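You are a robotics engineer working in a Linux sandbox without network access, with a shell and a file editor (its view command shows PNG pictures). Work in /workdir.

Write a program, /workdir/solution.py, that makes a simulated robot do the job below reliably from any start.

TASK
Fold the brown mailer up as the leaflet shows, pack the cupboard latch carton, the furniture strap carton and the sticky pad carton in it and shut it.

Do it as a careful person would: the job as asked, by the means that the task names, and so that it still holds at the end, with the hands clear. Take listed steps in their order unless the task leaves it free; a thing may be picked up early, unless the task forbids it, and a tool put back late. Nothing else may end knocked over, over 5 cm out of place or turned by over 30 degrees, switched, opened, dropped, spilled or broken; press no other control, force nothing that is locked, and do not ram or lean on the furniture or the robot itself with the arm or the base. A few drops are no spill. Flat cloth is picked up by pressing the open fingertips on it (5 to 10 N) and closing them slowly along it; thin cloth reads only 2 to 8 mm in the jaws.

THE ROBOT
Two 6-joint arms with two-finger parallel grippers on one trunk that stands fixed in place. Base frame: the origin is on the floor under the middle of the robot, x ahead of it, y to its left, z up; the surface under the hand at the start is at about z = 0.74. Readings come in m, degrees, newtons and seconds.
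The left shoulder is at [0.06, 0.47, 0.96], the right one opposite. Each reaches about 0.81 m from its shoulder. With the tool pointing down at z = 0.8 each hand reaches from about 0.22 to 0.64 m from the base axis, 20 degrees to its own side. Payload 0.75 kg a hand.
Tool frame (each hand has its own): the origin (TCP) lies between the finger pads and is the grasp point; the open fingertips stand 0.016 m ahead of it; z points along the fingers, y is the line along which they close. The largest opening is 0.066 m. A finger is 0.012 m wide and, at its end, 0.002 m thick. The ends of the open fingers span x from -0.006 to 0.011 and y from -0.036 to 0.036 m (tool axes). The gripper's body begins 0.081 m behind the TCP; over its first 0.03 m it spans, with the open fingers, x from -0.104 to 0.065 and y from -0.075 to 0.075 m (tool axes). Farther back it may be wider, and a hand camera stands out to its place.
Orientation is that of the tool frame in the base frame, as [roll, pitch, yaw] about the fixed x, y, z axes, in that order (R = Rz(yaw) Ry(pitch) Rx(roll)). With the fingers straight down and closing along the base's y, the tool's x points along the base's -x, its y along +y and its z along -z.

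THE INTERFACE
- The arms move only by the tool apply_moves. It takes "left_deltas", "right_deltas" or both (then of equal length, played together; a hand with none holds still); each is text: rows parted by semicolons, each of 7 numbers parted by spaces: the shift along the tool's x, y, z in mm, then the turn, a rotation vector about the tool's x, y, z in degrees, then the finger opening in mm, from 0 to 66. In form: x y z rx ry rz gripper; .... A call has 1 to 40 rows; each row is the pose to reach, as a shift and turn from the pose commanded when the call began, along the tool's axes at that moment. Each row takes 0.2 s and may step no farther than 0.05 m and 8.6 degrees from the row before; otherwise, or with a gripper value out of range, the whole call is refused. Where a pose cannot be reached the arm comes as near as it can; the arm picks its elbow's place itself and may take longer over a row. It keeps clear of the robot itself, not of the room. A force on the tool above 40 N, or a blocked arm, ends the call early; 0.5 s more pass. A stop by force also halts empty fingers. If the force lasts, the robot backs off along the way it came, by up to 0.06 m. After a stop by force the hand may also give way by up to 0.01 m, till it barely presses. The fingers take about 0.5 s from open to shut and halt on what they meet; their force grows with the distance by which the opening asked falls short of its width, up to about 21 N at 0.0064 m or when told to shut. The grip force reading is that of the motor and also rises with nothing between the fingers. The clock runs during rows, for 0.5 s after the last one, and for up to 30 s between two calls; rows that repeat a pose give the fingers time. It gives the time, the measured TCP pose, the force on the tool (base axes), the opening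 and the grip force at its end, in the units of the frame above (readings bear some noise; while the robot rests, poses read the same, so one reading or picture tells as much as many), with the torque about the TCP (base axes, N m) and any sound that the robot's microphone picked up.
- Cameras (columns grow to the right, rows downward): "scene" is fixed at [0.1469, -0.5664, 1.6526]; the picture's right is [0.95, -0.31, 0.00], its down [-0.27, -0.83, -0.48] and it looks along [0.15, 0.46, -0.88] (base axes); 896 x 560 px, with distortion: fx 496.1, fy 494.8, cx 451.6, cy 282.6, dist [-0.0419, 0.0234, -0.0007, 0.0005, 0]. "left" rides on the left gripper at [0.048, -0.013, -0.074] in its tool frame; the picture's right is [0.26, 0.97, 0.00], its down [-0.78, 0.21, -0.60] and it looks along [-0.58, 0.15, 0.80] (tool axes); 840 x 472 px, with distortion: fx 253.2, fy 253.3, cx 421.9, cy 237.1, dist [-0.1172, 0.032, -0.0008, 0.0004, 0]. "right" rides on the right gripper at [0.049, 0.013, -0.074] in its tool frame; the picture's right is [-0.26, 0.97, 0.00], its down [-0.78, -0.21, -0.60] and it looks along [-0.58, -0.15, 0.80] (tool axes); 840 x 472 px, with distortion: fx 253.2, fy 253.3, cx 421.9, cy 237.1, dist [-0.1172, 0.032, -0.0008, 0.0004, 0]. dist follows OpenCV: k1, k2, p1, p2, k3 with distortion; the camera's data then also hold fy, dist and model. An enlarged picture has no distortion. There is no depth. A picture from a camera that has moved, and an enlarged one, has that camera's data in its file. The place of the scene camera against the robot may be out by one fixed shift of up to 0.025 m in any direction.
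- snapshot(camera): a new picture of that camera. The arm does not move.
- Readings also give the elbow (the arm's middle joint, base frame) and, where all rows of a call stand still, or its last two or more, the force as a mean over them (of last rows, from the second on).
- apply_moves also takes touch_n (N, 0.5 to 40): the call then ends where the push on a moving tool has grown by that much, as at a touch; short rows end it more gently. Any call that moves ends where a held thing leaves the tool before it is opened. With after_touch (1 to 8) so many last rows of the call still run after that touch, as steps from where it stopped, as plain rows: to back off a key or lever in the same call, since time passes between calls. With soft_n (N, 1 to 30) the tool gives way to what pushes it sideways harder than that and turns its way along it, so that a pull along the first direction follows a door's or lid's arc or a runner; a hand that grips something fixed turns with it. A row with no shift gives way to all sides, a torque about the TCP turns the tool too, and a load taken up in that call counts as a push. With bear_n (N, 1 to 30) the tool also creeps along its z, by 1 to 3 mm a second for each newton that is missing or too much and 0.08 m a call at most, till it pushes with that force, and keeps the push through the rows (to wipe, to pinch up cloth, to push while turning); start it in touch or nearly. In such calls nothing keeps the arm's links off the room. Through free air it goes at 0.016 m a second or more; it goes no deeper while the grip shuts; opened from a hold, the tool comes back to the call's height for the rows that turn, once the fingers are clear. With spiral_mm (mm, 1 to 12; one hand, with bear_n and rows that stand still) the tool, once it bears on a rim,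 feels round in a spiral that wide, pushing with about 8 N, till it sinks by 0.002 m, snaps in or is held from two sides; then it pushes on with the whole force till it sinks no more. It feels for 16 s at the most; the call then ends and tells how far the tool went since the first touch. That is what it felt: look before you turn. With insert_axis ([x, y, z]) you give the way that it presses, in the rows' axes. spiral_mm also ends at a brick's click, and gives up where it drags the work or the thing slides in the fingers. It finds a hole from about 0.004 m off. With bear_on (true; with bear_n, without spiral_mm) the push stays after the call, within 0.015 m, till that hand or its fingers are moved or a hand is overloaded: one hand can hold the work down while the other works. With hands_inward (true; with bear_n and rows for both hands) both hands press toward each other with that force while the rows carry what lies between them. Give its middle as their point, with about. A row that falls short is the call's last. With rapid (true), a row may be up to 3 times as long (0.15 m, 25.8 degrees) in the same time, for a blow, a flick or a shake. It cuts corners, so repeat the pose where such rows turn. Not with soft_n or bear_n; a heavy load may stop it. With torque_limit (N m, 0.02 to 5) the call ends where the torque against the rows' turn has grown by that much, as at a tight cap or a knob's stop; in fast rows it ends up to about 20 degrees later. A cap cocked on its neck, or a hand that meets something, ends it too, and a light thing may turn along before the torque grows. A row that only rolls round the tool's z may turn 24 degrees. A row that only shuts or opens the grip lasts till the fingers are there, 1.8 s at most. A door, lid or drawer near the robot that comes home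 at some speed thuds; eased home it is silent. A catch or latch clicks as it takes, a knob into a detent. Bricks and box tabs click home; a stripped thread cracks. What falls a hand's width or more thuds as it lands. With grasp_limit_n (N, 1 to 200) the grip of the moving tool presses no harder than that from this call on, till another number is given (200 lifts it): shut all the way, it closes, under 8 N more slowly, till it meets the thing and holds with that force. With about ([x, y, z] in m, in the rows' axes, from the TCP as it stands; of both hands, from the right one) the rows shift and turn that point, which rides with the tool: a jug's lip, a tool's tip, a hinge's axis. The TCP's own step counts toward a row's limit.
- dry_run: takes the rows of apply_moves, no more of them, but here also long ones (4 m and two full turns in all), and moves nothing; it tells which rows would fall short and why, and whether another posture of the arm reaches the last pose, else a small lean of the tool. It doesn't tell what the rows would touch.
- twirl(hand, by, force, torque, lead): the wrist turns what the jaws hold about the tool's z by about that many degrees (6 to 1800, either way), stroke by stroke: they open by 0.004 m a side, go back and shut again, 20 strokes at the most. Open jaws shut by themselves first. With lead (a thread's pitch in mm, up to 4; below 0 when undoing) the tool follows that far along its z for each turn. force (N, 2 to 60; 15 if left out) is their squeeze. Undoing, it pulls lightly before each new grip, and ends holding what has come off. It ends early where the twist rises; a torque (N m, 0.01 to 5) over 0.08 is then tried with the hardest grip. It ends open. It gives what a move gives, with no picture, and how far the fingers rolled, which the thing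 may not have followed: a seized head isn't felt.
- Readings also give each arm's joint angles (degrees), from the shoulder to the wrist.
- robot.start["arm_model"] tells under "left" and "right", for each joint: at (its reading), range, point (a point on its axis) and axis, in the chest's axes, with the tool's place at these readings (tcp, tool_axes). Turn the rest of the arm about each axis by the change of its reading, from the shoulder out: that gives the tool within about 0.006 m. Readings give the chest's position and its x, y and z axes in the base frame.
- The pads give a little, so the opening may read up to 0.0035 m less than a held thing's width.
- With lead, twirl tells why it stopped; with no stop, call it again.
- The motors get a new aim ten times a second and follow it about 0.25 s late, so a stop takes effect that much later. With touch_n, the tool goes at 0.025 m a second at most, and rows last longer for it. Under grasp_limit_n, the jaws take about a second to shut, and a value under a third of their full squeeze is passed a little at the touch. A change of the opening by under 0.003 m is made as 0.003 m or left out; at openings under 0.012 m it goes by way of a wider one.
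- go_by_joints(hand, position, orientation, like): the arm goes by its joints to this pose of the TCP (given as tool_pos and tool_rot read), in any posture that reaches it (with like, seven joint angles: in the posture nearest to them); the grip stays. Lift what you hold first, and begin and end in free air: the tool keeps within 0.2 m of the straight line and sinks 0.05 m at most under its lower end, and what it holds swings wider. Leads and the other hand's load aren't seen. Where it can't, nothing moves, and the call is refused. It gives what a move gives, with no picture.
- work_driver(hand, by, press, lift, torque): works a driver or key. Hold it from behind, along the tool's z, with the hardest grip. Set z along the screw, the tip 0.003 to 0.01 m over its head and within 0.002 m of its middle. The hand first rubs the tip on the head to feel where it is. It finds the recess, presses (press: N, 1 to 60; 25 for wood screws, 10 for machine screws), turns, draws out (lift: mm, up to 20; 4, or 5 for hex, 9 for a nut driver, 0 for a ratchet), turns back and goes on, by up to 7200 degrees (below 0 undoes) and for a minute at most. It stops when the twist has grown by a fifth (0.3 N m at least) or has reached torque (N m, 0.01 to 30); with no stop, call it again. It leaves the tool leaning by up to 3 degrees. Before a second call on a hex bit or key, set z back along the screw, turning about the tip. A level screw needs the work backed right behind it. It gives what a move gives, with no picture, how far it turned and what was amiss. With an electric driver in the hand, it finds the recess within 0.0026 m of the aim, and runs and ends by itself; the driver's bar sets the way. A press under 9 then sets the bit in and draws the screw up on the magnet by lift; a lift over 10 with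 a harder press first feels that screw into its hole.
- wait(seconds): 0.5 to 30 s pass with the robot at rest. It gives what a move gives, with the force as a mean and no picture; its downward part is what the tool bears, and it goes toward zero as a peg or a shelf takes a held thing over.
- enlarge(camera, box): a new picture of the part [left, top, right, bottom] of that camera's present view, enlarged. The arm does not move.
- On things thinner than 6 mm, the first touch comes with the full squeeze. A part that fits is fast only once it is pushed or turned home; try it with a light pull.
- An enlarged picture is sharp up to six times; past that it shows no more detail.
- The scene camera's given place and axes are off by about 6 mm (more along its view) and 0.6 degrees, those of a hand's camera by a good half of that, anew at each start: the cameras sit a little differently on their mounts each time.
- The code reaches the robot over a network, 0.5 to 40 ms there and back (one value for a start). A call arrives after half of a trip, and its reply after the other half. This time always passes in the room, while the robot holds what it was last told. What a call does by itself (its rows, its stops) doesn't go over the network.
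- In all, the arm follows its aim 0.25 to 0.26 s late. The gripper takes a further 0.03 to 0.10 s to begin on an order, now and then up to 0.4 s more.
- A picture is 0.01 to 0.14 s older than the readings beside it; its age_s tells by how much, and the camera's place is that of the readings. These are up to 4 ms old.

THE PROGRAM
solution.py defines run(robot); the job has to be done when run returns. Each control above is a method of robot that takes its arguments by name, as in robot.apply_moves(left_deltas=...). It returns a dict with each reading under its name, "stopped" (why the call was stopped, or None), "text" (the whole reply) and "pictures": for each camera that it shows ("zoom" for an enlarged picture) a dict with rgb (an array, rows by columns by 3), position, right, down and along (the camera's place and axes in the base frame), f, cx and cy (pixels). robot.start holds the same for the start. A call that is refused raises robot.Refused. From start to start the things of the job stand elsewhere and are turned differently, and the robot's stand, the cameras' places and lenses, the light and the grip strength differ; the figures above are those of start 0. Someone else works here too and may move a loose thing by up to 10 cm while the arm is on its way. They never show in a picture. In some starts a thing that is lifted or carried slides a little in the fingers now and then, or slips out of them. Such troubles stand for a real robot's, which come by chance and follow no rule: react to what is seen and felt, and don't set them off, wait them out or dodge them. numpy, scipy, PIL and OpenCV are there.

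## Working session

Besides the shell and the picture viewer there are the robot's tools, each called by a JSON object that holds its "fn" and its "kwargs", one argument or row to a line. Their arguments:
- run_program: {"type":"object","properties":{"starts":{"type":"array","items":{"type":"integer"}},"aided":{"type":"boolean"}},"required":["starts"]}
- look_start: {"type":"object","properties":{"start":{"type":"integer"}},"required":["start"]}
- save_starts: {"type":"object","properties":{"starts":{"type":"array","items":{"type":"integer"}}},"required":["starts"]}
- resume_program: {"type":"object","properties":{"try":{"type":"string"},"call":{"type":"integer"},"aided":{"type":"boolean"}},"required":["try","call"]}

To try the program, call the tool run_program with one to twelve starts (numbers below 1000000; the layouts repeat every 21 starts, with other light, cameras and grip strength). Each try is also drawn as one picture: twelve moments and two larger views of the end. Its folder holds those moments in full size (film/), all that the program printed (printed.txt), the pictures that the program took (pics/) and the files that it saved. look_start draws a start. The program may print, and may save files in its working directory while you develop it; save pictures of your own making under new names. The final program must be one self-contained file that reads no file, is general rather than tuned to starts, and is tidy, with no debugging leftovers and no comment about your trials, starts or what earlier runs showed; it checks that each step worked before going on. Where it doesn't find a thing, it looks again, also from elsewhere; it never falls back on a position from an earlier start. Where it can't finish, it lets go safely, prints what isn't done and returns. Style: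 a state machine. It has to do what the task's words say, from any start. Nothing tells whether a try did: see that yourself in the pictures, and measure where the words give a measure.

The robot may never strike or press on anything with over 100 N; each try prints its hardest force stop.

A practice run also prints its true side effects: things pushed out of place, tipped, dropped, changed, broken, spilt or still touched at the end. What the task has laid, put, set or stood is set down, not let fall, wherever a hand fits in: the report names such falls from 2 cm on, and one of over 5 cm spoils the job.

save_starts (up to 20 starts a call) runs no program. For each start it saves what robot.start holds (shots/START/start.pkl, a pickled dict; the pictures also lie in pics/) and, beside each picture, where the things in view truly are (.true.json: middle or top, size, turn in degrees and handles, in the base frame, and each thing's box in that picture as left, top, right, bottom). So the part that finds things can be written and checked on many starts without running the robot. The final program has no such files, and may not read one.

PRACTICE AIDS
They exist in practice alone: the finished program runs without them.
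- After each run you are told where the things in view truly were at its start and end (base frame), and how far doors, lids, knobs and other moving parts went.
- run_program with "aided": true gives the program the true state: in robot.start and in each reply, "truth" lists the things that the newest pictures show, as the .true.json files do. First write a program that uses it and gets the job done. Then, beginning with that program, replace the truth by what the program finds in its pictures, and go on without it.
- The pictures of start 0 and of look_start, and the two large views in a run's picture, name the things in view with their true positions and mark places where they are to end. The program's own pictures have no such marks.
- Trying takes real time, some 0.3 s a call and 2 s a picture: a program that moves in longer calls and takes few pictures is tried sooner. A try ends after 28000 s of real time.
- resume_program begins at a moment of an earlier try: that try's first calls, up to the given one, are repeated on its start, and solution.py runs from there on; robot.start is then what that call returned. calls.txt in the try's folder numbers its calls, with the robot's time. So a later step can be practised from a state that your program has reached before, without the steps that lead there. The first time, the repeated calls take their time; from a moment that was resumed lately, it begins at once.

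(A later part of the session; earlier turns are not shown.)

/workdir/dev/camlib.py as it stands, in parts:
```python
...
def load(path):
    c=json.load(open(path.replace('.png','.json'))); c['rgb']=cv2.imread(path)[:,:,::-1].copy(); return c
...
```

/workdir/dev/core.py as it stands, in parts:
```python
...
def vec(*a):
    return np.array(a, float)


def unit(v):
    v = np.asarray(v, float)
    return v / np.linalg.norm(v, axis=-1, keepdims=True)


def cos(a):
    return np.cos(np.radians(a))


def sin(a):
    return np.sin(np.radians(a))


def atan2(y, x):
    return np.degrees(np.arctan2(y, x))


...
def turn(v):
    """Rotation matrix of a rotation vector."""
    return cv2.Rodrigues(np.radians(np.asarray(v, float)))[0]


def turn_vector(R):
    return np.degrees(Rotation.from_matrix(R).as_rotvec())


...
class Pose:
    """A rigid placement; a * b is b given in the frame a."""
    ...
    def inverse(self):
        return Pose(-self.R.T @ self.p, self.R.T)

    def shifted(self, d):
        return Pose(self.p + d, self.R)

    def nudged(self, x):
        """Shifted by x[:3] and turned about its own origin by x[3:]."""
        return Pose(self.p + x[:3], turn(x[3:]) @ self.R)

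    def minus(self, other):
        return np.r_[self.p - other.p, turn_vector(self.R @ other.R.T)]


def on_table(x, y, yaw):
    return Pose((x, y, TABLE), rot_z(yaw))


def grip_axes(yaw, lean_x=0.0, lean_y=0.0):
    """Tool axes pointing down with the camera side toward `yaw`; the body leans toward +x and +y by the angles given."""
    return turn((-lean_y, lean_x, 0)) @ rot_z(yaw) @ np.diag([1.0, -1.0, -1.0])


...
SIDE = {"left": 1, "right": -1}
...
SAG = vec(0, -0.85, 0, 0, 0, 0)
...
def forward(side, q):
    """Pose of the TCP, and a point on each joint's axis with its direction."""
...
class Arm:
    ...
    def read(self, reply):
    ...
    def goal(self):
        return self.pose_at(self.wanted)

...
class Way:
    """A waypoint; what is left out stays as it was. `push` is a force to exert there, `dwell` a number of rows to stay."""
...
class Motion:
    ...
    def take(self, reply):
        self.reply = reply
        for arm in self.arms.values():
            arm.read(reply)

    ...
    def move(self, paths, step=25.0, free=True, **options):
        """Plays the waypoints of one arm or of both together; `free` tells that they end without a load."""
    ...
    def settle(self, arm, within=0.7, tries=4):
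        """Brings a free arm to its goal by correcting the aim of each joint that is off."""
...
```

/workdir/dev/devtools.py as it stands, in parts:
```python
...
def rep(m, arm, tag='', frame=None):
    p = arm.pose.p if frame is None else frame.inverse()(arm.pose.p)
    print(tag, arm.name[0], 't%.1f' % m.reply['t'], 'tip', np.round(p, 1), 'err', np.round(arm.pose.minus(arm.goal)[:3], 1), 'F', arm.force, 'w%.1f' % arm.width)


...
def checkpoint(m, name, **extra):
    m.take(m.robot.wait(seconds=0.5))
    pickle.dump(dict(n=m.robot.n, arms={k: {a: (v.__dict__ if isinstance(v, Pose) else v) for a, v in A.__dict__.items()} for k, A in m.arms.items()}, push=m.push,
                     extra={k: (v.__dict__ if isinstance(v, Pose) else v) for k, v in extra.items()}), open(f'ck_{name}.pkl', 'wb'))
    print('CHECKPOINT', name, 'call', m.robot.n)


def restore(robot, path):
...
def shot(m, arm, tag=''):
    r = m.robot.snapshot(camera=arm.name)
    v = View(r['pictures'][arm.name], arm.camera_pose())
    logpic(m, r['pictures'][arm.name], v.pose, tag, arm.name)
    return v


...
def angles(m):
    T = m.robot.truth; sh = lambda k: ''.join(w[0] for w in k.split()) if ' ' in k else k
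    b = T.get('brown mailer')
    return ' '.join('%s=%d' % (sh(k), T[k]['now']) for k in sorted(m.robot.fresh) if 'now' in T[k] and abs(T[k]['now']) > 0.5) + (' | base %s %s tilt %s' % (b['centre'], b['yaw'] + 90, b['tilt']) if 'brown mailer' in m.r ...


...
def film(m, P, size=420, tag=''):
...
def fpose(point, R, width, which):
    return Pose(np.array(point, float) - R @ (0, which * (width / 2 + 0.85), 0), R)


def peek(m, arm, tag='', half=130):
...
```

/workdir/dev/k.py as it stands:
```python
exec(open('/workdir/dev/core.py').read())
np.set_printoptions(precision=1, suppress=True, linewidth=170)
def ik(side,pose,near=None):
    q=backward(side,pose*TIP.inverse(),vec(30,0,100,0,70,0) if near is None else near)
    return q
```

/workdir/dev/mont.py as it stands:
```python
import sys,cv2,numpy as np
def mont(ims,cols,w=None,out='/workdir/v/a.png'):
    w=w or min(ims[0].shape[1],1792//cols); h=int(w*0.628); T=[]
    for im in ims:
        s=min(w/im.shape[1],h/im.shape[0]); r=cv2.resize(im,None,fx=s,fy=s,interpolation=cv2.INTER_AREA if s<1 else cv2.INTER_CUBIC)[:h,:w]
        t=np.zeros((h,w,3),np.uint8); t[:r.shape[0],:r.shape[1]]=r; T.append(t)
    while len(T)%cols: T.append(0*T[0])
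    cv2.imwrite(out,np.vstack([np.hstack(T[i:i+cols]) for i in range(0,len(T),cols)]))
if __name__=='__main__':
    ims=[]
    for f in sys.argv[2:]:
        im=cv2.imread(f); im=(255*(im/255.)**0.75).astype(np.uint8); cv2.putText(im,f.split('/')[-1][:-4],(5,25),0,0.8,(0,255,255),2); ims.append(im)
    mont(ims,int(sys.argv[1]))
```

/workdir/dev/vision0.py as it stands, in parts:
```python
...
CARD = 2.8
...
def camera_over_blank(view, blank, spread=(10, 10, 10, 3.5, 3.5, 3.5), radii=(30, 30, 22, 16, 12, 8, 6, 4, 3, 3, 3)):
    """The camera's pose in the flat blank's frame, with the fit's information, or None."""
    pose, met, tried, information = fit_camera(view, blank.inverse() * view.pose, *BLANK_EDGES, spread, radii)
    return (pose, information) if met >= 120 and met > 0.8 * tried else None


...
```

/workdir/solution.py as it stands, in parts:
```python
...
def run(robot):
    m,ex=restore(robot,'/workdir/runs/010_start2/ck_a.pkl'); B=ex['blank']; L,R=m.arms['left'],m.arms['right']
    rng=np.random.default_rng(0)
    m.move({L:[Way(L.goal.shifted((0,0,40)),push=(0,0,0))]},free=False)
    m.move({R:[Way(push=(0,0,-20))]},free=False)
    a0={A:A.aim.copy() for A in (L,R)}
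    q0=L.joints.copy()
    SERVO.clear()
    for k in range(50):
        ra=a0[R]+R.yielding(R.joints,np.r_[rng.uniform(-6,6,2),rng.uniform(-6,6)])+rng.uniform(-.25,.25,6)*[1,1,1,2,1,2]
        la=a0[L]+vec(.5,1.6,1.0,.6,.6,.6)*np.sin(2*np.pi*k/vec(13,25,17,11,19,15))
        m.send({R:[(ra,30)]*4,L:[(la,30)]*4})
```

View /workdir/v/a.png

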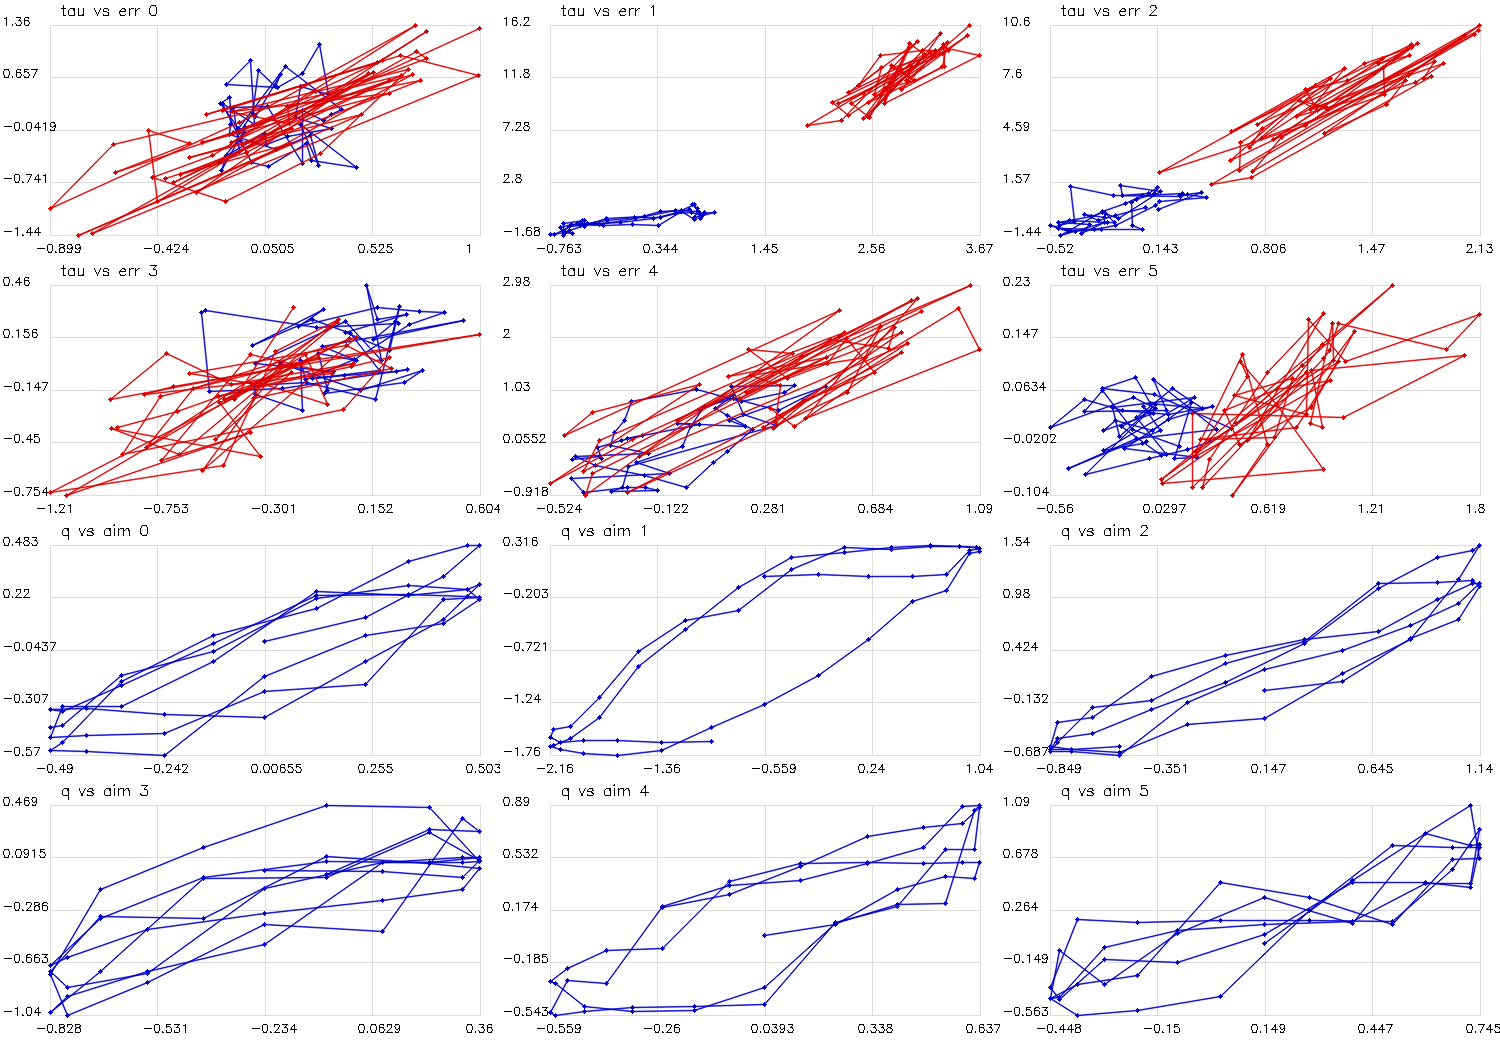

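```bash
cd /workdir/dev; python3 - <<'EOF'
exec(open('/workdir/dev/k.py').read())
np.set_printoptions(precision=2, suppress=True, linewidth=170)
import pickle
S=pickle.load(open('/workdir/runs/016_start2/servo.pkl','rb'))
for side in (1,-1):
    E=[];T=[];Q=[];F=[];A=[]
    for s in S:
        if s['side']!=side: continue
        pose,pts,ax=forward(s['side'],s['q'])
        T.append(-(np.cross(ax,pose.p-pts)@s['F']/1000+ax@s['T'])); E.append(s['aim']-s['q']-SAG);Q.append(s['q']);F.append(np.r_[s['F'],s['T']]);A.append(s['aim'])
    E,T,Q,F,A=map(np.array,(E,T,Q,F,A))
    M=np.c_[E,np.ones(len(E))]
    c=np.linalg.lstsq(M,T,rcond=None)[0]; print(c.T, np.std(T-M@c,0))
    J=np.c_[np.cross(ax,pose.p-pts)/1000,ax]
    print('J^T',J)
    M=np.c_[A-A.mean(0),Q-Q.mean(0),np.ones(len(E))]
    c=np.linalg.lstsq(M,T,rcond=None)[0]; print(c.T, np.std(T-M@c,0)); print(np.std(Q,0), Q.mean(0))
    if side==1:
        for e,t,q in list(zip(E,T,Q))[:26]: print(e,t,q-Q[0])
EOF
```

```text
[[ 0.62 -0.24  0.81 -0.07  0.62  0.05  0.16]
 [-0.15  1.05  0.64  0.06  0.19  0.35 -0.38]
 [-0.04 -0.24  2.1  -0.17  1.16  0.76  0.22]
 [ 0.19  0.   -0.46  0.31 -0.11  0.03  0.01]
 [ 0.2  -0.63  1.09 -0.11  0.84  0.24  0.31]
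 [ 0.01  0.02  0.01  0.16  0.05  0.14  0.01]] [0.25 0.27 0.41 0.11 0.17 0.03]
J^T [[-0.27 -0.36  0.   -0.   -0.   -1.  ]
 [-0.12  0.05 -0.44  0.36  0.93  0.  ]
 [-0.34  0.13 -0.24  0.36  0.93  0.  ]
 [ 0.05 -0.12  0.09 -0.66  0.26  0.7 ]
 [-0.19 -0.04  0.06 -0.31  0.76 -0.57]
 [-0.    0.   -0.    0.11  0.63  0.77]]
[[ 0.98 -0.28  0.22  0.29  0.48  0.34 -0.83  0.28 -0.19 -0.28 -0.68  0.04  0.09]
 [-0.4   1.11  0.56  0.18  0.19  0.28  0.54 -1.18 -0.57  0.11 -0.24 -0.41 -0.42]
 [ 0.58 -0.26  0.82  0.69  1.03  1.31 -0.39  0.21 -0.78 -0.34 -1.44 -0.6  -0.09]
 [ 0.09 -0.   -0.2   0.15 -0.18 -0.07 -0.15  0.02  0.23 -0.21  0.24 -0.05  0.08]
 [ 0.75 -0.71  0.54  0.25  0.59  0.64 -0.73  0.73 -0.44 -0.26 -0.73 -0.14  0.13]
 [-0.01  0.02  0.    0.18 -0.    0.13  0.02 -0.01  0.02 -0.14 -0.02 -0.14  0.01]] [0.23 0.25 0.31 0.09 0.14 0.02]
[0.31 0.81 0.69 0.4  0.45 0.44] [ 21.56  30.1  106.54  53.33  50.56 -36.54]
[ 0.01 -0.56  0.15 -0.23  0.04  0.15] [ 0.14 -1.26  0.03  0.01  0.65 -0.03] [0. 0. 0. 0. 0. 0.]
[ 0.12 -0.18  0.41  0.1   0.16 -0.11] [ 0.7  -0.31  1.01 -0.15  0.93  0.  ] [ 0.12  0.02  0.09 -0.01  0.07  0.5 ]
[ 0.1   0.21  0.28  0.36  0.09 -0.27] [ 0.53 -0.13  0.85 -0.04  0.69  0.06] [ 0.32  0.    0.54 -0.05  0.31  0.87]
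[ 0.02  0.53  0.29  0.29  0.14 -0.37] [ 0.75  0.42  0.94 -0.1   0.56  0.03] [0.48 0.   0.75 0.07 0.4  1.09]
[-0.    0.77  0.05 -0.05  0.23  0.08] [ 0.18  0.35  0.82 -0.17  0.29  0.03] [0.48 0.02 1.09 0.27 0.39 0.67]
[-0.06  0.7  -0.05 -0.01  0.14  0.01] [-0.07  0.89  0.36 -0.04 -0.12  0.08] [ 0.4   0.26  1.16 -0.05  0.5   0.66]
[-0.04  0.76 -0.19 -0.34  0.09  0.35] [-0.01  0.58 -0.07  0.   -0.32  0.  ] [ 0.16  0.28  1.14 -0.06  0.5   0.15]
[-0.14  0.72 -0.45  0.04 -0.01 -0.09] [-0.59 -0.32 -1.44  0.25 -0.79 -0.01] [ 0.03  0.29  1.13 -0.73  0.49  0.36]
[-0.12  0.59 -0.18  0.19 -0.17 -0.46] [-0.38  0.29 -0.71  0.02 -0.55 -0.06] [-0.2   0.3   0.51 -1.02  0.49  0.48]
[ 0.05  0.36 -0.32  0.13 -0.36  0.05] [-0.09 -0.87 -1.33  0.46 -0.36 -0.  ] [-0.51  0.32  0.29 -0.91  0.49 -0.25]
[ 0.06  0.09 -0.27  0.17 -0.43 -0.05] [-0.23 -0.77 -0.82  0.26 -0.2   0.04] [-0.55  0.29 -0.11 -0.73  0.37 -0.32]
[ 0.15 -0.21 -0.47  0.3  -0.15 -0.01] [-0.13 -0.91 -0.72  0.29 -0.15  0.03] [-0.55  0.24 -0.18 -0.53 -0.09 -0.44]
[ 0.34 -0.55 -0.26  0.04 -0.3   0.01] [-0.02 -0.76 -0.4   0.19 -0.    0.03] [-0.57  0.19 -0.55  0.05 -0.1  -0.43]
[ 0.19 -0.66 -0.2   0.22 -0.28 -0.27] [ 0.12 -1.08 -0.17  0.08  0.24 -0.  ] [-0.18 -0.1  -0.65  0.09 -0.23 -0.03]
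[ 0.21 -0.63 -0.1   0.27 -0.25 -0.2 ] [ 0.54 -1.68 -0.5   0.34  0.47  0.01] [ 0.03 -0.52 -0.65  0.09 -0.31  0.1 ]
[ 0.33 -0.62  0.16  0.16 -0.22  0.  ] [ 0.43 -0.7   1.07 -0.2   0.82 -0.  ] [ 0.09 -0.88 -0.69  0.06 -0.33  0.15]
[ 0.29 -0.41 -0.09 -0.13  0.02  0.22] [ 1.1  -0.48  1.39 -0.1   1.04  0.04] [ 0.21 -1.38 -0.13  0.06 -0.49  0.18]
[ 0.21 -0.41 -0.07 -0.35  0.19  0.12] [ 0.72 -0.92  0.82 -0.12  0.81 -0.05] [ 0.26 -1.6   0.22 -0.05 -0.52  0.47]
[ 0.11 -0.46  0.09 -0.34  0.36  0.25] [ 0.52 -0.77  0.92 -0.17  0.98 -0.04] [ 0.23 -1.67  0.42 -0.35 -0.51  0.47]
[-0.12 -0.48  0.14 -0.14  0.39 -0.15] [ 0.56 -0.7   1.26 -0.26  1.11 -0.03] [ 0.25 -1.67  0.68 -0.69 -0.35  0.89]
[-0.01 -0.38  0.13 -0.15  0.16  0.09] [ 0.89 -0.71  0.94  0.02  1.1   0.02] [-0.1  -1.7   0.91 -0.63  0.08  0.58]
[ 0.   -0.17  0.01 -0.13  0.2   0.33] [ 0.03 -0.41  0.58 -0.09  0.57  0.04] [-0.33 -1.74  1.13 -0.43  0.21  0.17]
[-0.14  0.1  -0.02  0.07  0.32  0.09] [ 0.31 -0.16  0.39  0.03  0.38  0.02] [-0.33 -1.76  1.13 -0.31  0.22  0.18]
[-0.01  0.38 -0.01  0.31 -0.23 -0.16] [-0.47 -0.18 -0.91  0.23 -0.39  0.03] [-0.48 -1.71  0.96 -0.22  0.85  0.18]
[ 0.07  0.53  0.05  0.45 -0.25 -0.37] [-0.52  0.15 -1.14  0.3  -0.77  0.05] [-0.47 -1.48  0.62 -0.14  0.89  0.17]
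[ 0.23  0.7  -0.2   0.35 -0.29 -0.56] [-0.22  0.26 -1.11  0.3  -0.85  0.  ] [-0.46 -1.26  0.53  0.01  0.88  0.19]
[[ 1.34  0.23 -0.12 -0.03  0.04 -0.17 -0.48]
 [ 0.94  2.83  2.58 -1.22 -0.74  0.41  0.02]
 [ 0.62  0.01  3.28 -1.24  1.98  0.15  0.87]
 [ 0.3   0.12 -0.14  0.2  -0.1   0.15 -0.37]
 [ 0.26 -0.5   1.29 -0.34  1.33  0.02  0.32]
 [-0.    0.    0.01  0.11  0.05  0.14 -0.05]] [0.3  0.69 0.55 0.09 0.2  0.04]
J^T [[-0.4   0.26  0.    0.    0.    1.  ]
 [-0.11 -0.16 -0.47 -0.82  0.57  0.  ]
 [-0.24 -0.34 -0.26 -0.82  0.57  0.  ]
 [-0.07  0.07  0.01  0.39  0.56 -0.73]
 [-0.14 -0.13 -0.05 -0.71  0.69  0.15]
 [-0.   -0.   -0.    0.06  0.27 -0.96]]
[[  1.33   0.09  -0.12  -0.2    0.25  -0.11   2.54   9.58   7.24   1.88   2.41   1.22   0.06]
 [  1.51   1.86   2.2   -1.2   -0.47   0.22 -32.93  55.05  22.52  -4.72  -0.06   1.17  11.97]
 [  0.9   -0.53   3.31  -1.06   1.85  -0.03 -15.87  26.41   3.75  -1.89  -5.35   0.35   6.41]
 [  0.24   0.06  -0.21   0.17   0.06   0.11   1.11   7.82   4.62   0.45   1.18   0.22  -0.16]
 [  0.24  -0.51   1.34  -0.27   1.3   -0.04   0.43  -0.91  -4.38   0.4   -2.94  -0.14   1.18]
 [ -0.02  -0.03   0.02   0.13   0.06   0.13   0.88   3.63   1.74   0.1    0.26  -0.08   0.05]] [0.28 0.53 0.48 0.08 0.2  0.03]
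[0.08 0.05 0.14 0.39 0.22 0.39] [ 55.08  34.53 102.39  11.96  28.93 -23.04]
```

```bash
cd /workdir/dev; sed -i 's/^STIFFNESS = .*/STIFFNESS = vec(1.3, 4.4, 4.4, 0.45, 1.8, 0.3) * 1000/' core.py
cat > e2.py <<'EOF'
def run(robot):
    m,ex=restore(robot,'/workdir/runs/010_start2/ck_a.pkl'); B=ex['blank']; L,R=m.arms['left'],m.arms['right']
    P=lambda u,v,z,*a: B*Pose((u,v,z),grip_axes(*a))
    def fin(tag): print(tag,'finger',B.inverse()(L.pose((0,L.width/2+.85,0))),'F',B.R.T@L.force)
    m.move({L:[Way(L.goal.shifted((0,0,30)),push=(0,0,0))]})
    m.move({R:[Way(P(0,-30,15,-90,0,-15),push=(0,0,0)),P(85,-40,15,-90,0,-20),Way(P(85,-40,3,-90,0,-20),step=4),Way(push=(0,0,-15))]}); rep(m,R,'press',B)
    w=50
    F=lambda u,v,z: B*fpose((u,v,z),A,w,1)
    for f,d in ((7,6),(9,7),(6,6)):
        A=grip_axes(180,0,8)
        m.move({L:[Way(F(85,143.5,30),w,push=(0,0,0)),F(85,143.5,12)]}); m.settle(L); fin('up')
        m.move({L:[Way(F(85,143.5,0),step=3),Way(push=(0,0,-d))]}); fin('down')
        m.move({L:[Way(F(85,142.2,0),push=B.R@(0,-f,-d))]}); fin('push%d'%f); peek(m,L,'push',80)
        for a in (12,20,30,40,50):
            A=grip_axes(180,0,8+a/3)
            m.move({L:[Way(F(85,90+52.3*cos(a),1+52.3*sin(a)),push=B.R@(0,-f*cos(a),-f*sin(a)),step=4)]},free=False); fin('a%d'%a); peek(m,L,'a%d'%a,80)
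            if m.robot.truth['left back ear']['now']<4: break
        m.move({L:[Way(F(85,165,44),push=(0,0,0))]}); peek(m,L,'off')
        if m.robot.truth['left back ear']['now']>4: break
    else: return
    A=grip_axes(180,0,45); w=0
    m.move({L:[Way(F(85,160,10),0),Way(F(85,150,2.5),step=5)]}); m.settle(L); fin('low')
    m.move({L:[Way(F(85,135,2.5),step=3)]}); fin('under'); peek(m,L,'under')
    A=grip_axes(180,0,40)
    arc=lambda a,r=38: F(85,90+r*cos(a)+3*sin(a),1.4+r*sin(a)-3*cos(a))
    for top in (60,90,120,140,160):
        m.move({L:[arc(a) for a in range(20,top+1,10)]},step=8); fin('top%d'%top); peek(m,L,'top%d'%top,250)
        m.move({L:[arc(a) for a in range(top,19,-10)]+[F(85,135,4)]},step=8); peek(m,L,'rel%d'%top,250)
    m.take(m.robot.wait(seconds=20)); peek(m,L,'wait',250)
EOF
cat core.py vision0.py devtools.py e2.py > ../solution.py
```

```text
(no output)
```

{"fn": "resume_program", "kwargs": {
  "try": "010_start2",
  "call": 110,
  "aided": true
}}

```text
start 2: the program ran to its end; ended at 186 s after 51 calls; force stops 0; side effects: mailer back is still touched; picture: runs/017_start2/film.png
truly, at the start (base frame, m): brown mailer middle [0.323, -0.035, 0.741], turned -109.0 degrees; cupboard latch carton middle [0.394, 0.347, 0.748], turned -29.0 degrees; brown mailer inside top [0.327, -0.036, 0.743], turned -109.0 degrees; furniture strap carton middle [0.433, -0.279, 0.748], turned 149.0 degrees; sticky pad carton middle [0.417, -0.375, 0.748], turned 26.0 degrees; brown mailer left front ear middle [0.275, 0.103, 0.741], turned to -0.0 degrees (shut 90.0, open 0.0); brown mailer left outer wall middle [0.364, 0.087, 0.741], turned to -0.0 degrees (shut 90.0, open 0.0); brown mailer front wall middle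 [0.237, -0.006, 0.741], turned to 0.0 degrees (shut 90.0, open 0.0); brown mailer left wall top middle [0.376, 0.123, 0.741], turned to 0.0 degrees (shut 90.0, open 0.0); brown mailer left inner wall middle [0.388, 0.158, 0.741], turned to 0.0 degrees (shut 90.0, open 0.0); brown mailer right inner wall middle [0.258, -0.227, 0.741], turned to 0.0 degrees (shut 90.0, open 0.0); brown mailer right wall top middle [0.27, -0.192, 0.741], turned to 0.0 degrees (shut 90.0, open 0.0); brown mailer right back ear middle [0.371, -0.172, 0.741], turned to 0.0 degrees (shut 90.0, open 0.0); brown mailer right outer wall middle [0.282, -0.156, 0.741], turned to -0.0 degrees (shut 90.0, open 0.0); brown mailer left back ear middle [0.445, 0.046, 0.741], turned to 0.0 degrees (shut 90.0, open 0.0); brown mailer right lid wing middle [0.459, -0.194, 0.741], turned to 0.0 degrees (shut 90.0, open 0.0)
truly, at the end (base frame, m): brown mailer middle [0.322, -0.036, 0.742], turned -108.0 degrees; cupboard latch carton middle [0.394, 0.347, 0.748], turned -29.0 degrees; brown mailer inside top [0.326, -0.037, 0.743], turned -108.0 degrees; furniture strap carton middle [0.433, -0.279, 0.748], turned 149.0 degrees; sticky pad carton middle [0.417, -0.375, 0.748], turned 26.0 degrees; brown mailer back wall middle [0.409, -0.065, 0.741], turned to -0.0 degrees (shut 90.0, open 0.0); brown mailer left back ear middle [0.437, 0.026, 0.766], turned to 77.8 degrees (shut 90.0, open 0.0); brown mailer right back ear middle [0.371, -0.174, 0.742], turned to 0.0 degrees (shut 90.0, open 0.0); brown mailer left wall top middle [0.375, 0.121, 0.742], turned to -0.0 degrees (shut 90.0, open 0.0); brown mailer left outer wall middle [0.363, 0.085, 0.742], turned to -0.0 degrees (shut 90.0, open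 0.0); brown mailer left lid wing middle [0.527, 0.009, 0.742], turned to 0.0 degrees (shut 90.0, open 0.0); brown mailer left inner wall middle [0.386, 0.157, 0.742], turned to -0.0 degrees (shut 90.0, open 0.0); brown mailer lid middle [0.493, -0.093, 0.741], turned to 0.0 degrees (shut 90.0, open 0.0); brown mailer right lid wing middle [0.459, -0.195, 0.742], turned to 0.0 degrees (shut 90.0, open 0.0); brown mailer right outer wall middle [0.282, -0.157, 0.742], turned to 0.0 degrees (shut 90.0, open 0.0); brown mailer right wall top middle [0.27, -0.193, 0.742], turned to -0.0 degrees (shut 90.0, open 0.0)
truly, parts that move: brown mailer left front ear turns from 90 (shut) to 0 (open) degrees: -0 at the start, -0 to -0 on the way, 0 at the end; brown mailer left outer wall turns from 90 (shut) to 0 (open) degrees: -0 at the start, -0 to -0 on the way, -0 at the end; brown mailer front wall turns from 90 (shut) to 0 (open) degrees: 0 at the start, 0 to 0 on the way, 0 at the end; brown mailer left wall top turns from 90 (shut) to 0 (open) degrees: 0 at the start, 0 to 0 on the way, -0 at the end; brown mailer left inner wall turns from 90 (shut) to 0 (open) degrees: 0 at the start, 0 to 0 on the way, -0 at the end; brown mailer right inner wall turns from 90 (shut) to 0 (open) degrees: 0 at the start, 0 to 0 on the way, 0 at the end; brown mailer right wall top turns from 90 (shut) to 0 (open) degrees: 0 at the start, 0 to 0 on the way, -0 at the end; brown mailer right back ear turns from 90 (shut) to 0 (open) degrees: 0 at the start, 0 to 0 on the way, 0 at the end
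press r t114.0 tip [ 86.2 -38.5   3.4] err [1.6 1.  0.4] F [-0.2  0.1 16.9] w30.1
up finger [ 84.06 142.49  11.08] F [ 1.04 -0.29 -3.6 ]
down finger [ 84.98 142.51  -0.56] F [-1.58  0.32  8.2 ]
push7 finger [ 84.22 140.48  -0.24] F [-3.76  9.19  4.8 ]
  [1 push]  | base [0.322, -0.036, 0.742] -19.0 tilt 0
a12 finger [ 83.63 140.1    8.58] F [ 9.09  3.09 -3.  ]
  [2 a12] lbe=9 | base [0.322, -0.036, 0.742] -18.0 tilt 0
a20 finger [ 83.83 138.69  16.49] F [11.33  2.36 -1.7 ]
  [3 a20] lbe=18 | base [0.322, -0.036, 0.742] -18.0 tilt 0
a30 finger [ 83.69 135.14  24.34] F [ 9.56  2.62 -0.8 ]
  [4 a30] lbe=27 | base [0.322, -0.036, 0.742] -18.0 tilt 0
a40 finger [ 83.67 131.75  30.59] F [ 8.86  2.49 -0.6 ]
  [5 a40] lbe=35 | base [0.322, -0.036, 0.742] -18.0 tilt 0
a50 finger [ 83.65 126.22  36.99] F [9.52 1.13 2.1 ]
  [6 a50] lbe=44 | base [0.322, -0.036, 0.742] -18.0 tilt 0
  [7 off] lbe=17 | base [0.322, -0.036, 0.742] -18.0 tilt 0
low finger [ 85.68 149.09   3.42] F [ 0.22 -0.35  1.4 ]
under finger [ 85.11 135.04   2.74] F [-3.82  1.38  2.7 ]
  [8 under] lbe=17 | base [0.322, -0.036, 0.742] -18.0 tilt 0
top60 finger [ 84.67 117.02  29.28] F [ 2.21  0.31 -4.3 ]
  [9 top60] lbe=55 | base [0.322, -0.036, 0.742] -18.0 tilt 0
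  [10 rel60] lbe=25 | base [0.322, -0.036, 0.742] -18.0 tilt 0
top90 finger [85.58 99.07 35.79] F [-4.67  2.67  1.5 ]
  [11 top90] lbe=77 | base [0.322, -0.036, 0.742] -18.0 tilt 0
  [12 rel90] lbe=37 | base [0.322, -0.036, 0.742] -18.0 tilt 0
top120 finger [88.44 79.26 35.2 ] F [-6.76  2.94  2.3 ]
  [13 top120] lbe=108 | base [0.322, -0.036, 0.742] -18.0 tilt 0
  [14 rel120] lbe=54 | base [0.322, -0.036, 0.742] -18.0 tilt 0
top140 finger [88.11 66.51 28.95] F [-6.88  3.63  3.5 ]
  [15 top140] lbe=130 | base [0.322, -0.036, 0.742] -18.0 tilt 0
  [16 rel140] lbe=66 | base [0.322, -0.036, 0.742] -18.0 tilt 0
top160 finger [86.17 57.88 19.03] F [-4.67  2.67  4.3 ]
  [17 top160] lbe=151 | base [0.322, -0.036, 0.742] -18.0 tilt 0
  [18 rel160] lbe=77 | base [0.322, -0.036, 0.742] -18.0 tilt 0
  [19 wait] lbe=77 | base [0.322, -0.036, 0.742] -18.0 tilt 0
```

```bash
cd /workdir/dev; cat > box.py <<'EOF'


# ---------------------------------------------------------------- the mailer

# Each flap: the panel that it hangs on, a point of its crease and the way it points in the flat blank.
CREASES = {"front wall": ("base", (-56.5, 0), (-1, 0)), "back wall": ("base", (56.6, 0), (1, 0)),
           "lid": ("back wall", (125.8, 0), (1, 0)), "tuck flap": ("lid", (235.3, 0), (1, 0))}
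for _side, _s in SIDE.items():
    CREASES.update({f"{_side} front ear": ("front wall", (0, 90 * _s), (0, _s)),
                    f"{_side} back ear": ("back wall", (0, 90 * _s), (0, _s)),
                    f"{_side} outer wall": ("base", (0, 93.4 * _s), (0, _s)),
                    f"{_side} wall top": (f"{_side} outer wall", (0, 162.3 * _s), (0, _s)),
                    f"{_side} inner wall": (f"{_side} wall top", (0, 169.1 * _s), (0, _s)),
                    f"{_side} lid wing": ("lid", (0, 82 * _s), (0, _s))})


class Mailer:
    """The base's pose and the creases' angles. Points of any panel are given by their place in the flat blank."""

    def __init__(self, pose, angles=None):
        self.pose, self.angles = pose, dict.fromkeys(CREASES, 0.0) | (angles or {})

    def bent(self, angles):
        return Mailer(self.pose, self.angles | angles)

    def panel(self, name):
        if name == "base":
            return self.pose
        parent, at, out = CREASES[name]
        pivot = vec(*at, CARD / 2)
        return self.panel(parent) * Pose(pivot, turn(vec(out[1], -out[0], 0) * self.angles[name])) * Pose(-pivot)


def tool_axes(body, camera):
    """Tool axes with the gripper's body in the direction `body` from the tips, and its camera as nearly toward `camera` as can be."""
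    z = -unit(body)
    y = unit(np.cross(z, camera))
    return np.array([np.cross(y, z), y, z]).T


def finger_at(point, R, opening, toward):
    """Pose of the hand that has the inner edge of the fingertip on the side `toward` at a point."""
    return Pose(point - R[:, 1] * np.sign(R[:, 1] @ toward) * opening / 2, R)
EOF
cat >> devtools.py <<'EOF'


def truth_box(m, box, offset=None):
    """Angles from the truth; the base's pose from the truth's change since `offset` was noted."""
    for k in CREASES:
        if k in m.robot.fresh: box.angles[k] = m.robot.truth[k]['now']
    return box


def tpose(m):
    t = m.robot.truth['brown mailer']; return on_table(t['centre'][0] * 1000, t['centre'][1] * 1000, t['yaw'] + 90)


def yaw_of(P): return atan2(P.R[1, 0], P.R[0, 0])


def look(m, box, arm, tag='look'):
    v = shot(m, arm, tag); f = camera_over_blank(v, box.pose, spread=(10, 10, 10, 3.5, 3.5, 3.5))
    if f:
        P = v.pose * f[0].inverse(); print('  look', P.p, turn_vector(P.R)); box.pose = on_table(*P.p[:2], yaw_of(P))
    else: print('  look: no fit')
EOF
cat > e3.py <<'EOF'
def run(robot):
    m,ex=restore(robot,'/workdir/runs/009_start2/ck_cal.pkl'); B=ex['blank']; L,R=m.arms['left'],m.arms['right']
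    def H(B,A,z): return B*Pose((0,130*A.side,z),tool_axes((0,.15*A.side,1),(0,A.side,0)))
    m.move({A:[Way(H(B,A,60),0),H(B,A,12)] for A in (L,R)},step=30)
    m.move({A:[Way(H(B,A,3),step=4),Way(push=(0,0,-3))] for A in (L,R)},free=False)
    for A in (L,R): rep(m,A,'press',B)
    G=on_table(335,0,0); d=G.minus(B)
    m.move({A:[H(B.nudged(d*k/10),A,3) for k in range(1,11)] for A in (L,R)},step=10,free=False)
    for A in (L,R): rep(m,A,'dragged',G)
    film(m,G.p,600,'dragged')
    m.move({A:[Way(push=(0,0,0)),Way(H(G,A,90),66)] for A in (L,R)})
    box=Mailer(G)
    look(m,box,L); look(m,box,R); print(tpose(m).p,yaw_of(tpose(m)))
    checkpoint(m,'drag',blank=box.pose)
EOF
cat core.py vision0.py box.py devtools.py e3.py > ../solution.py
```

```text
(no output)
```

{"fn": "resume_program", "kwargs": {
  "try": "009_start2",
  "call": 95,
  "aided": true
}}

```text
start 2: the program ran to its end; ended at 104 s after 9 calls; force stops 0; side effects: none; picture: runs/018_start2/film.png
truly, at the start (base frame, m): brown mailer middle [0.323, -0.035, 0.741], turned -109.0 degrees; cupboard latch carton middle [0.394, 0.347, 0.748], turned -29.0 degrees; brown mailer inside top [0.327, -0.036, 0.743], turned -109.0 degrees; furniture strap carton middle [0.433, -0.279, 0.748], turned 149.0 degrees; sticky pad carton middle [0.417, -0.375, 0.748], turned 26.0 degrees; brown mailer left front ear middle [0.275, 0.103, 0.741], turned to -0.0 degrees (shut 90.0, open 0.0); brown mailer left outer wall middle [0.364, 0.087, 0.741], turned to -0.0 degrees (shut 90.0, open 0.0); brown mailer front wall middle [0.237, -0.006, 0.741], turned to 0.0 degrees (shut 90.0, open 0.0); brown mailer left wall top middle [0.376, 0.123, 0.741], turned to 0.0 degrees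 (shut 90.0, open 0.0); brown mailer left inner wall middle [0.388, 0.158, 0.741], turned to 0.0 degrees (shut 90.0, open 0.0); brown mailer right inner wall middle [0.258, -0.227, 0.741], turned to 0.0 degrees (shut 90.0, open 0.0); brown mailer right wall top middle [0.27, -0.192, 0.741], turned to 0.0 degrees (shut 90.0, open 0.0); brown mailer right back ear middle [0.371, -0.172, 0.741], turned to 0.0 degrees (shut 90.0, open 0.0); brown mailer right outer wall middle [0.282, -0.156, 0.741], turned to -0.0 degrees (shut 90.0, open 0.0); brown mailer left back ear middle [0.445, 0.046, 0.741], turned to 0.0 degrees (shut 90.0, open 0.0); brown mailer right lid wing middle [0.459, -0.194, 0.741], turned to 0.0 degrees (shut 90.0, open 0.0)
truly, at the end (base frame, m): brown mailer middle [0.347, -0.004, 0.742], turned -95.0 degrees; cupboard latch carton middle [0.394, 0.347, 0.748], turned -29.0 degrees; brown mailer inside top [0.351, -0.004, 0.743], turned -95.0 degrees; furniture strap carton middle [0.433, -0.279, 0.748], turned 149.0 degrees; sticky pad carton middle [0.417, -0.375, 0.748], turned 26.0 degrees; brown mailer right outer wall middle [0.334, -0.131, 0.741], turned to -0.0 degrees (shut 90.0, open 0.0); brown mailer left outer wall middle [0.359, 0.123, 0.742], turned to -0.0 degrees (shut 90.0, open 0.0); brown mailer right wall top middle [0.331, -0.169, 0.742], turned to 0.2 degrees (shut 90.0, open 0.0); brown mailer left wall top middle [0.362, 0.161, 0.742], turned to 0.1 degrees (shut 90.0, open 0.0); brown mailer right inner wall middle [0.327, -0.206, 0.742], turned to 0.0 degrees (shut 90.0, open 0.0); brown mailer left inner wall middle [0.366, 0.198, 0.742], turned to -0.0 degrees (shut 90.0, open 0.0); brown mailer left front ear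 middle [0.268, 0.119, 0.742], turned to 0.0 degrees (shut 90.0, open 0.0); brown mailer right back ear middle [0.425, -0.127, 0.742], turned to 0.0 degrees (shut 90.0, open 0.0); brown mailer right front ear middle [0.246, -0.11, 0.742], turned to 0.0 degrees (shut 90.0, open 0.0); brown mailer left back ear middle [0.447, 0.102, 0.742], turned to 0.0 degrees (shut 90.0, open 0.0); brown mailer front wall middle [0.256, 0.005, 0.742], turned to 0.0 degrees (shut 90.0, open 0.0)
truly, parts that move: brown mailer left front ear turns from 90 (shut) to 0 (open) degrees: -0 at the start, -0 to -0 on the way, 0 at the end; brown mailer left outer wall turns from 90 (shut) to 0 (open) degrees: -0 at the start, -0 to -0 on the way, -0 at the end; brown mailer front wall turns from 90 (shut) to 0 (open) degrees: 0 at the start, 0 to 0 on the way, 0 at the end; brown mailer left wall top turns from 90 (shut) to 0 (open) degrees: 0 at the start, 0 to 0.1 on the way, 0.1 at the end; brown mailer left inner wall turns from 90 (shut) to 0 (open) degrees: 0 at the start, 0 to 0 on the way, -0 at the end; brown mailer right inner wall turns from 90 (shut) to 0 (open) degrees: 0 at the start, 0 to 0 on the way, 0 at the end; brown mailer right wall top turns from 90 (shut) to 0 (open) degrees: 0 at the start, 0 to 0.2 on the way, 0.2 at the end; brown mailer right back ear turns from 90 (shut) to 0 (open) degrees: 0 at the start, 0 to 0 on the way, 0 at the end
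press l t99.0 tip [ -2.3 129.2   3.1] err [-2.4 -0.1  0.1] F [-2.7  0.9 10.4] w0.0
press r t99.0 tip [  -1.  -132.8    3. ] err [-1.8 -2.3  0. ] F [-2.5 -3.7 10.1] w0.0
dragged l t101.6 tip [  2.6 131.8   3.6] err [2.6 1.8 0.6] F [ 3.6 -3.3  1.3] w0.0
dragged r t101.6 tip [  -3.1 -128.2    3. ] err [-3.1  1.8 -0. ] F [-5.8 -4.2  8.6] w0.0
  [1 dragged]  | base [0.343, -0.004, 0.742] -6.0 tilt 0
  look [342.57  -0.71 740.53] [-0.01  0.07 -4.96]
  look [343.    -0.76 740.28] [ 0.11 -0.   -5.01]
[347.  -4. 740.] -5.0
CHECKPOINT drag call 104
```

```bash
cd /workdir/dev; cat > prim.py <<'EOF'


def press(m, A, B, point, body, camera, force=12, opening=0, rise=40):
    P = lambda z: B * Pose(vec(*point, z), tool_axes(body, camera))
    m.move({A: [Way(P(rise), opening), P(10)]}, step=30)
    m.move({A: [Way(P(CARD), step=4), Way(push=(0, 0, -force))]}, free=False)


def lift_edge(m, A, box, name, point, top, force=7):
    """Friction-lifts the flap by its free edge at the flat point."""
    B = box.pose; out = vec(*CREASES[name][2], 0); w = 50
    cam = vec(-1, 0, 0) if out[1] else vec(0, A.side, 0)
    def way(a, gap, z, push, step):
        F = box.bent({name: a}).panel(name)
        R = B.R @ tool_axes(Z + out * np.tan(np.radians(8 + a / 3)), cam)
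        return Way(finger_at(F(vec(*point, z) + gap * out), R, w, B.R @ out), w, push=push, step=step)
    o = B.R @ out
    m.move({A: [way(0, 1.5, 30, (0, 0, 0), 30), way(0, 1.5, 10, None, 20)]}); m.settle(A)
    m.move({A: [way(0, 1.5, 0, None, 3), Way(push=(0, 0, -6))]}, free=False)
    m.move({A: [way(0, 0, 0, -force * o - 6 * Z, 3)]}, free=False)
    f = B.inverse()(A.pose(np.sign(A.pose.R[:, 1] @ o) * vec(0, A.width / 2, 0))); print('edge at', f, 'expected', point)
    m.move({A: [way(a, 0, 1, -force * (o * cos(a) + Z * sin(a)), 5) for a in np.linspace(0, top, 6)[1:]]}, free=False)
    f = B.inverse()(A.pose(np.sign(A.pose.R[:, 1] @ o) * vec(0, A.width / 2, 0))); print('lifted to', f, 'expected', B.inverse()(box.bent({name: top}).panel(name)(vec(*point, 1))))
    m.move({A: [Way(push=(0, 0, 0)), A.goal.shifted(o * 30)]}, free=False)
EOF
cat > e3.py <<'EOF'
def run(robot):
    m,ex=restore(robot,'/workdir/runs/018_start2/ck_drag.pkl'); B=ex['blank']; L,R=m.arms['left'],m.arms['right']
    box=Mailer(B); C=B((30,0,60))
    press(m,R,B,(-10,-50),(-.3,-.35,1),(1,0,0),15)
    lift_edge(m,L,box,'left back ear',(88,141.5),50)
    peek(m,L,'lifted',250)
    T=B.R@tool_axes((0,sin(50),cos(50)),(-1,0,0))
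    F=lambda v,z,w: Way(finger_at(B((95,v,z)),T,w,-Z),w)
    m.move({L:[F(165,25,25),F(155,7,25)]},step=15); m.settle(L)
    m.move({L:[F(101,3.5,25),F(101,3.5,8)]},step=8); peek(m,L,'in',250)
    checkpoint(m,'fork',blank=B)
    def fork(a,w=8,out=0):
        W=box.bent({'back wall':a}).panel('back wall'); s=40-15*sin(a)**2
        d=B.R@vec(0,cos(s),sin(s))
        return Way(Pose(W((95,92,1.4))+(8+out)*d,tool_axes(d,-W.R[:,0])),w)
    for a in (20,40,60,80,100):
        m.move({L:[fork(a-10),fork(a)]},step=10); rep(m,L,'a%d'%a,B); film(m,C,600,'a%d'%a); peek(m,L,'a%d'%a,250)
    m.move({L:[fork(a) for a in (90,80,70,60,55)]+[fork(55,30)]},step=10); film(m,C,600,'rel'); peek(m,L,'rel',250)
    m.move({L:[fork(55,8)]})
    m.move({R:[Way(push=(0,0,0)),R.goal.shifted((0,0,15))]})
    press(m,R,B,(20,-155),(0,-.5,1),(1,0,0),18,rise=15)
    m.move({L:[fork(a) for a in (60,70,80,90,100)]},step=10)
    for a in (120,140,160,170):
        m.move({L:[fork(a-10),fork(a)]},step=10); rep(m,L,'a%d'%a,B); film(m,C,600,'a%d'%a); peek(m,L,'a%d'%a,250)
    m.move({L:[fork(a) for a in range(160,79,-10)]+[fork(80,30),fork(80,30,70)]},step=10); film(m,C,600,'rel'); peek(m,L,'rel',250)
    checkpoint(m,'back',blank=B)
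EOF
cat core.py vision0.py box.py devtools.py prim.py e3.py > ../solution.py
```

```text
(no output)
```

{"fn": "resume_program", "kwargs": {
  "try": "018_start2",
  "call": 104,
  "aided": true
}}

```text
start 2: the program crashed; ended at 142 s after 36 calls; force stops 0; side effects: mailer is still touched; mailer left back ear is still touched; picture: runs/019_start2/film.png
truly, at the start (base frame, m): brown mailer middle [0.323, -0.035, 0.741], turned -109.0 degrees; cupboard latch carton middle [0.394, 0.347, 0.748], turned -29.0 degrees; brown mailer inside top [0.327, -0.036, 0.743], turned -109.0 degrees; furniture strap carton middle [0.433, -0.279, 0.748], turned 149.0 degrees; sticky pad carton middle [0.417, -0.375, 0.748], turned 26.0 degrees; brown mailer left front ear middle [0.275, 0.103, 0.741], turned to -0.0 degrees (shut 90.0, open 0.0); brown mailer left outer wall middle [0.364, 0.087, 0.741], turned to -0.0 degrees (shut 90.0, open 0.0); brown mailer front wall middle [0.237, -0.006, 0.741], turned to 0.0 degrees (shut 90.0, open 0.0); brown mailer left wall top middle [0.376, 0.123, 0.741], turned to 0.0 degrees (shut 90.0, open 0.0); brown mailer left inner wall middle [0.388, 0.158, 0.741], turned to 0.0 degrees (shut 90.0, open 0.0); brown mailer right inner wall middle [0.258, -0.227, 0.741], turned to 0.0 degrees (shut 90.0, open 0.0); brown mailer right wall top middle [0.27, -0.192, 0.741], turned to 0.0 degrees (shut 90.0, open 0.0); brown mailer right back ear middle [0.371, -0.172, 0.741], turned to 0.0 degrees (shut 90.0, open 0.0); brown mailer right outer wall middle [0.282, -0.156, 0.741], turned to -0.0 degrees (shut 90.0, open 0.0); brown mailer left back ear middle [0.445, 0.046, 0.741], turned to 0.0 degrees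 (shut 90.0, open 0.0); brown mailer right lid wing middle [0.459, -0.194, 0.741], turned to 0.0 degrees (shut 90.0, open 0.0)
truly, at the end (base frame, m): brown mailer middle [0.345, -0.003, 0.742], turned -95.0 degrees; cupboard latch carton middle [0.394, 0.347, 0.748], turned -29.0 degrees; brown mailer inside top [0.349, -0.003, 0.743], turned -95.0 degrees; furniture strap carton middle [0.433, -0.279, 0.748], turned 149.0 degrees; sticky pad carton middle [0.417, -0.375, 0.748], turned 26.0 degrees; brown mailer left back ear middle [0.419, 0.105, 0.776], turned to 17.5 degrees (shut 90.0, open 0.0); brown mailer left lid wing middle [0.464, 0.094, 0.854], turned to 0.0 degrees (shut 90.0, open 0.0); brown mailer right outer wall middle [0.334, -0.13, 0.742], turned to 0.6 degrees (shut 90.0, open 0.0); brown mailer front wall middle [0.255, 0.005, 0.742], turned to 0.1 degrees (shut 90.0, open 0.0); brown mailer left outer wall middle [0.357, 0.125, 0.743], turned to 0.0 degrees (shut 90.0, open 0.0); brown mailer right front ear middle [0.246, -0.11, 0.742], turned to 1.4 degrees (shut 90.0, open 0.0); brown mailer back wall middle [0.416, -0.009, 0.773], turned to 64.8 degrees (shut 90.0, open 0.0); brown mailer right back ear middle [0.406, -0.124, 0.771], turned to -1.5 degrees (shut 90.0, open 0.0); brown mailer left wall top middle [0.36, 0.162, 0.743], turned to 0.1 degrees (shut 90.0, open 0.0); brown mailer right wall top middle [0.331, -0.168, 0.742], turned to 0.2 degrees (shut 90.0, open 0.0); brown mailer lid middle [0.454, -0.013, 0.854], turned to -0.1 degrees (shut 90.0, open 0.0)
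truly, parts that move: brown mailer left front ear turns from 90 (shut) to 0 (open) degrees: -0 at the start, -0 to -0 on the way, 0 at the end; brown mailer left outer wall turns from 90 (shut) to 0 (open) degrees: -0 at the start, -0 to -0 on the way, 0 at the end; brown mailer front wall turns from 90 (shut) to 0 (open) degrees: 0 at the start, 0 to 0.1 on the way, 0.1 at the end; brown mailer left wall top turns from 90 (shut) to 0 (open) degrees: 0 at the start, 0 to 0.1 on the way, 0.1 at the end; brown mailer left inner wall turns from 90 (shut) to 0 (open) degrees: 0 at the start, 0 to 0 on the way, -0 at the end; brown mailer right inner wall turns from 90 (shut) to 0 (open) degrees: 0 at the start, 0 to 0 on the way, 0 at the end; brown mailer right wall top turns from 90 (shut) to 0 (open) degrees: 0 at the start, 0 to 0.2 on the way, 0.2 at the end; brown mailer right back ear turns from 90 (shut) to 0 (open) degrees: 0 at the start, -2.3 to 0.7 on the way, -1.5 at the end
edge at [ 86.06 141.65   0.31] expected (88, 141.5)
lifted to [ 86.65 124.62  39.61] expected [ 88.   123.41  40.59]
  [1 lifted] lbe=20 | base [0.347, -0.003, 0.741] -6.0 tilt 0
  [2 in] lbe=29 | base [0.347, -0.003, 0.741] -6.0 tilt 0
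CHECKPOINT fork call 123
a20 l t132.6 tip [ 91.2 101.3  12.7] err [-1.2  3.1 -6.8] F [ 5.  -2.5 -7.3] w8.7
  [3 a20] bw=1 lid=-1 | base [0.347, -0.003, 0.741] -6.0 tilt 0
  [4 a20] bw=1 lbe=39 lid=-1 | base [0.347, -0.003, 0.741] -6.0 tilt 0
a40 l t134.1 tip [ 86.6 105.   21.8] err [ 1.2  6.2 -8.7] F [  7.8  -3.2 -12. ] w10.2
  [5 a40] bw=8 lid=-10 rfe=1 row=1 | base [0.346, -0.003, 0.743] -5.0 tilt 1
  [6 a40] bw=8 lbe=36 rfe=1 row=1 | base [0.346, -0.003, 0.743] -5.0 tilt 1
a60 l t136.1 tip [ 79.5 105.5  35.4] err [ 4.2  6.1 -3.1] F [  6.9  -0.3 -11.5] w10.2
  [7 a60] bw=33 rbe=0 rfe=2 row=2 | base [0.348, -0.004, 0.745] -6.0 tilt 2
  [8 a60] bw=33 lbe=27 rbe=0 rfe=2 row=2 | base [0.348, -0.004, 0.745] -6.0 tilt 2
a80 l t137.5 tip [ 70.  106.4  41.1] err [ 7.3  6.6 -1.6] F [  8.7   0.  -12.6] w10.2
  [9 a80] bw=55 rbe=0 rfe=2 row=2 | base [0.348, -0.004, 0.746] -6.0 tilt 3
  [10 a80] bw=56 lbe=19 rbe=0 rfe=2 row=2 | base [0.348, -0.004, 0.746] -6.0 tilt 3
a100 l t139.0 tip [ 59.6 107.9  43.1] err [10.4  7.8  0.5] F [  8.7   2.6 -12.3] w9.0
  [11 a100] bw=80 rbe=-2 rfe=2 row=2 | base [0.348, -0.004, 0.746] -6.0 tilt 3
  [12 a100] bw=80 lbe=10 rbe=-2 rfe=2 row=2 | base [0.348, -0.004, 0.746] -6.0 tilt 3
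Traceback (most recent call last):
  File "solution.py", line 694, in run
    m.move({L:[fork(a) for a in (90,80,70,60,55)]+[fork(55,30)]},step=10); film(m,C,600,'rel'); peek(m,L,'rel',250)
    ~~~~~~^^^^^^^^^^^^^^^^^^^^^^^^^^^^^^^^^^^^^^^^^^^^^^^^^^^^^^^^^^^^^^^
  File "solution.py", line 282, in move
    self.send(aims, **options)
    ~~~~~~~~~^^^^^^^^^^^^^^^^^
  File "solution.py", line 626, in send
    try: _send(self, aims, **o)
         ~~~~~^^^^^^^^^^^^^^^^^
  File "solution.py", line 269, in send
    raise Trouble(f"a move ended early: {self.reply['stopped'] or self.reply['text']}")
<run_path>.Trouble: a move ended early: stopped in row 5 (left hand): the held thing left the tool; the commanded pose is now the measured one
```

```bash
cd /workdir/runs/019_start2; python3 /workdir/dev/mont.py 3 f001* f002* f004* f005* f006* f008* f009* f011* f012*
```

```text
(no output)
```

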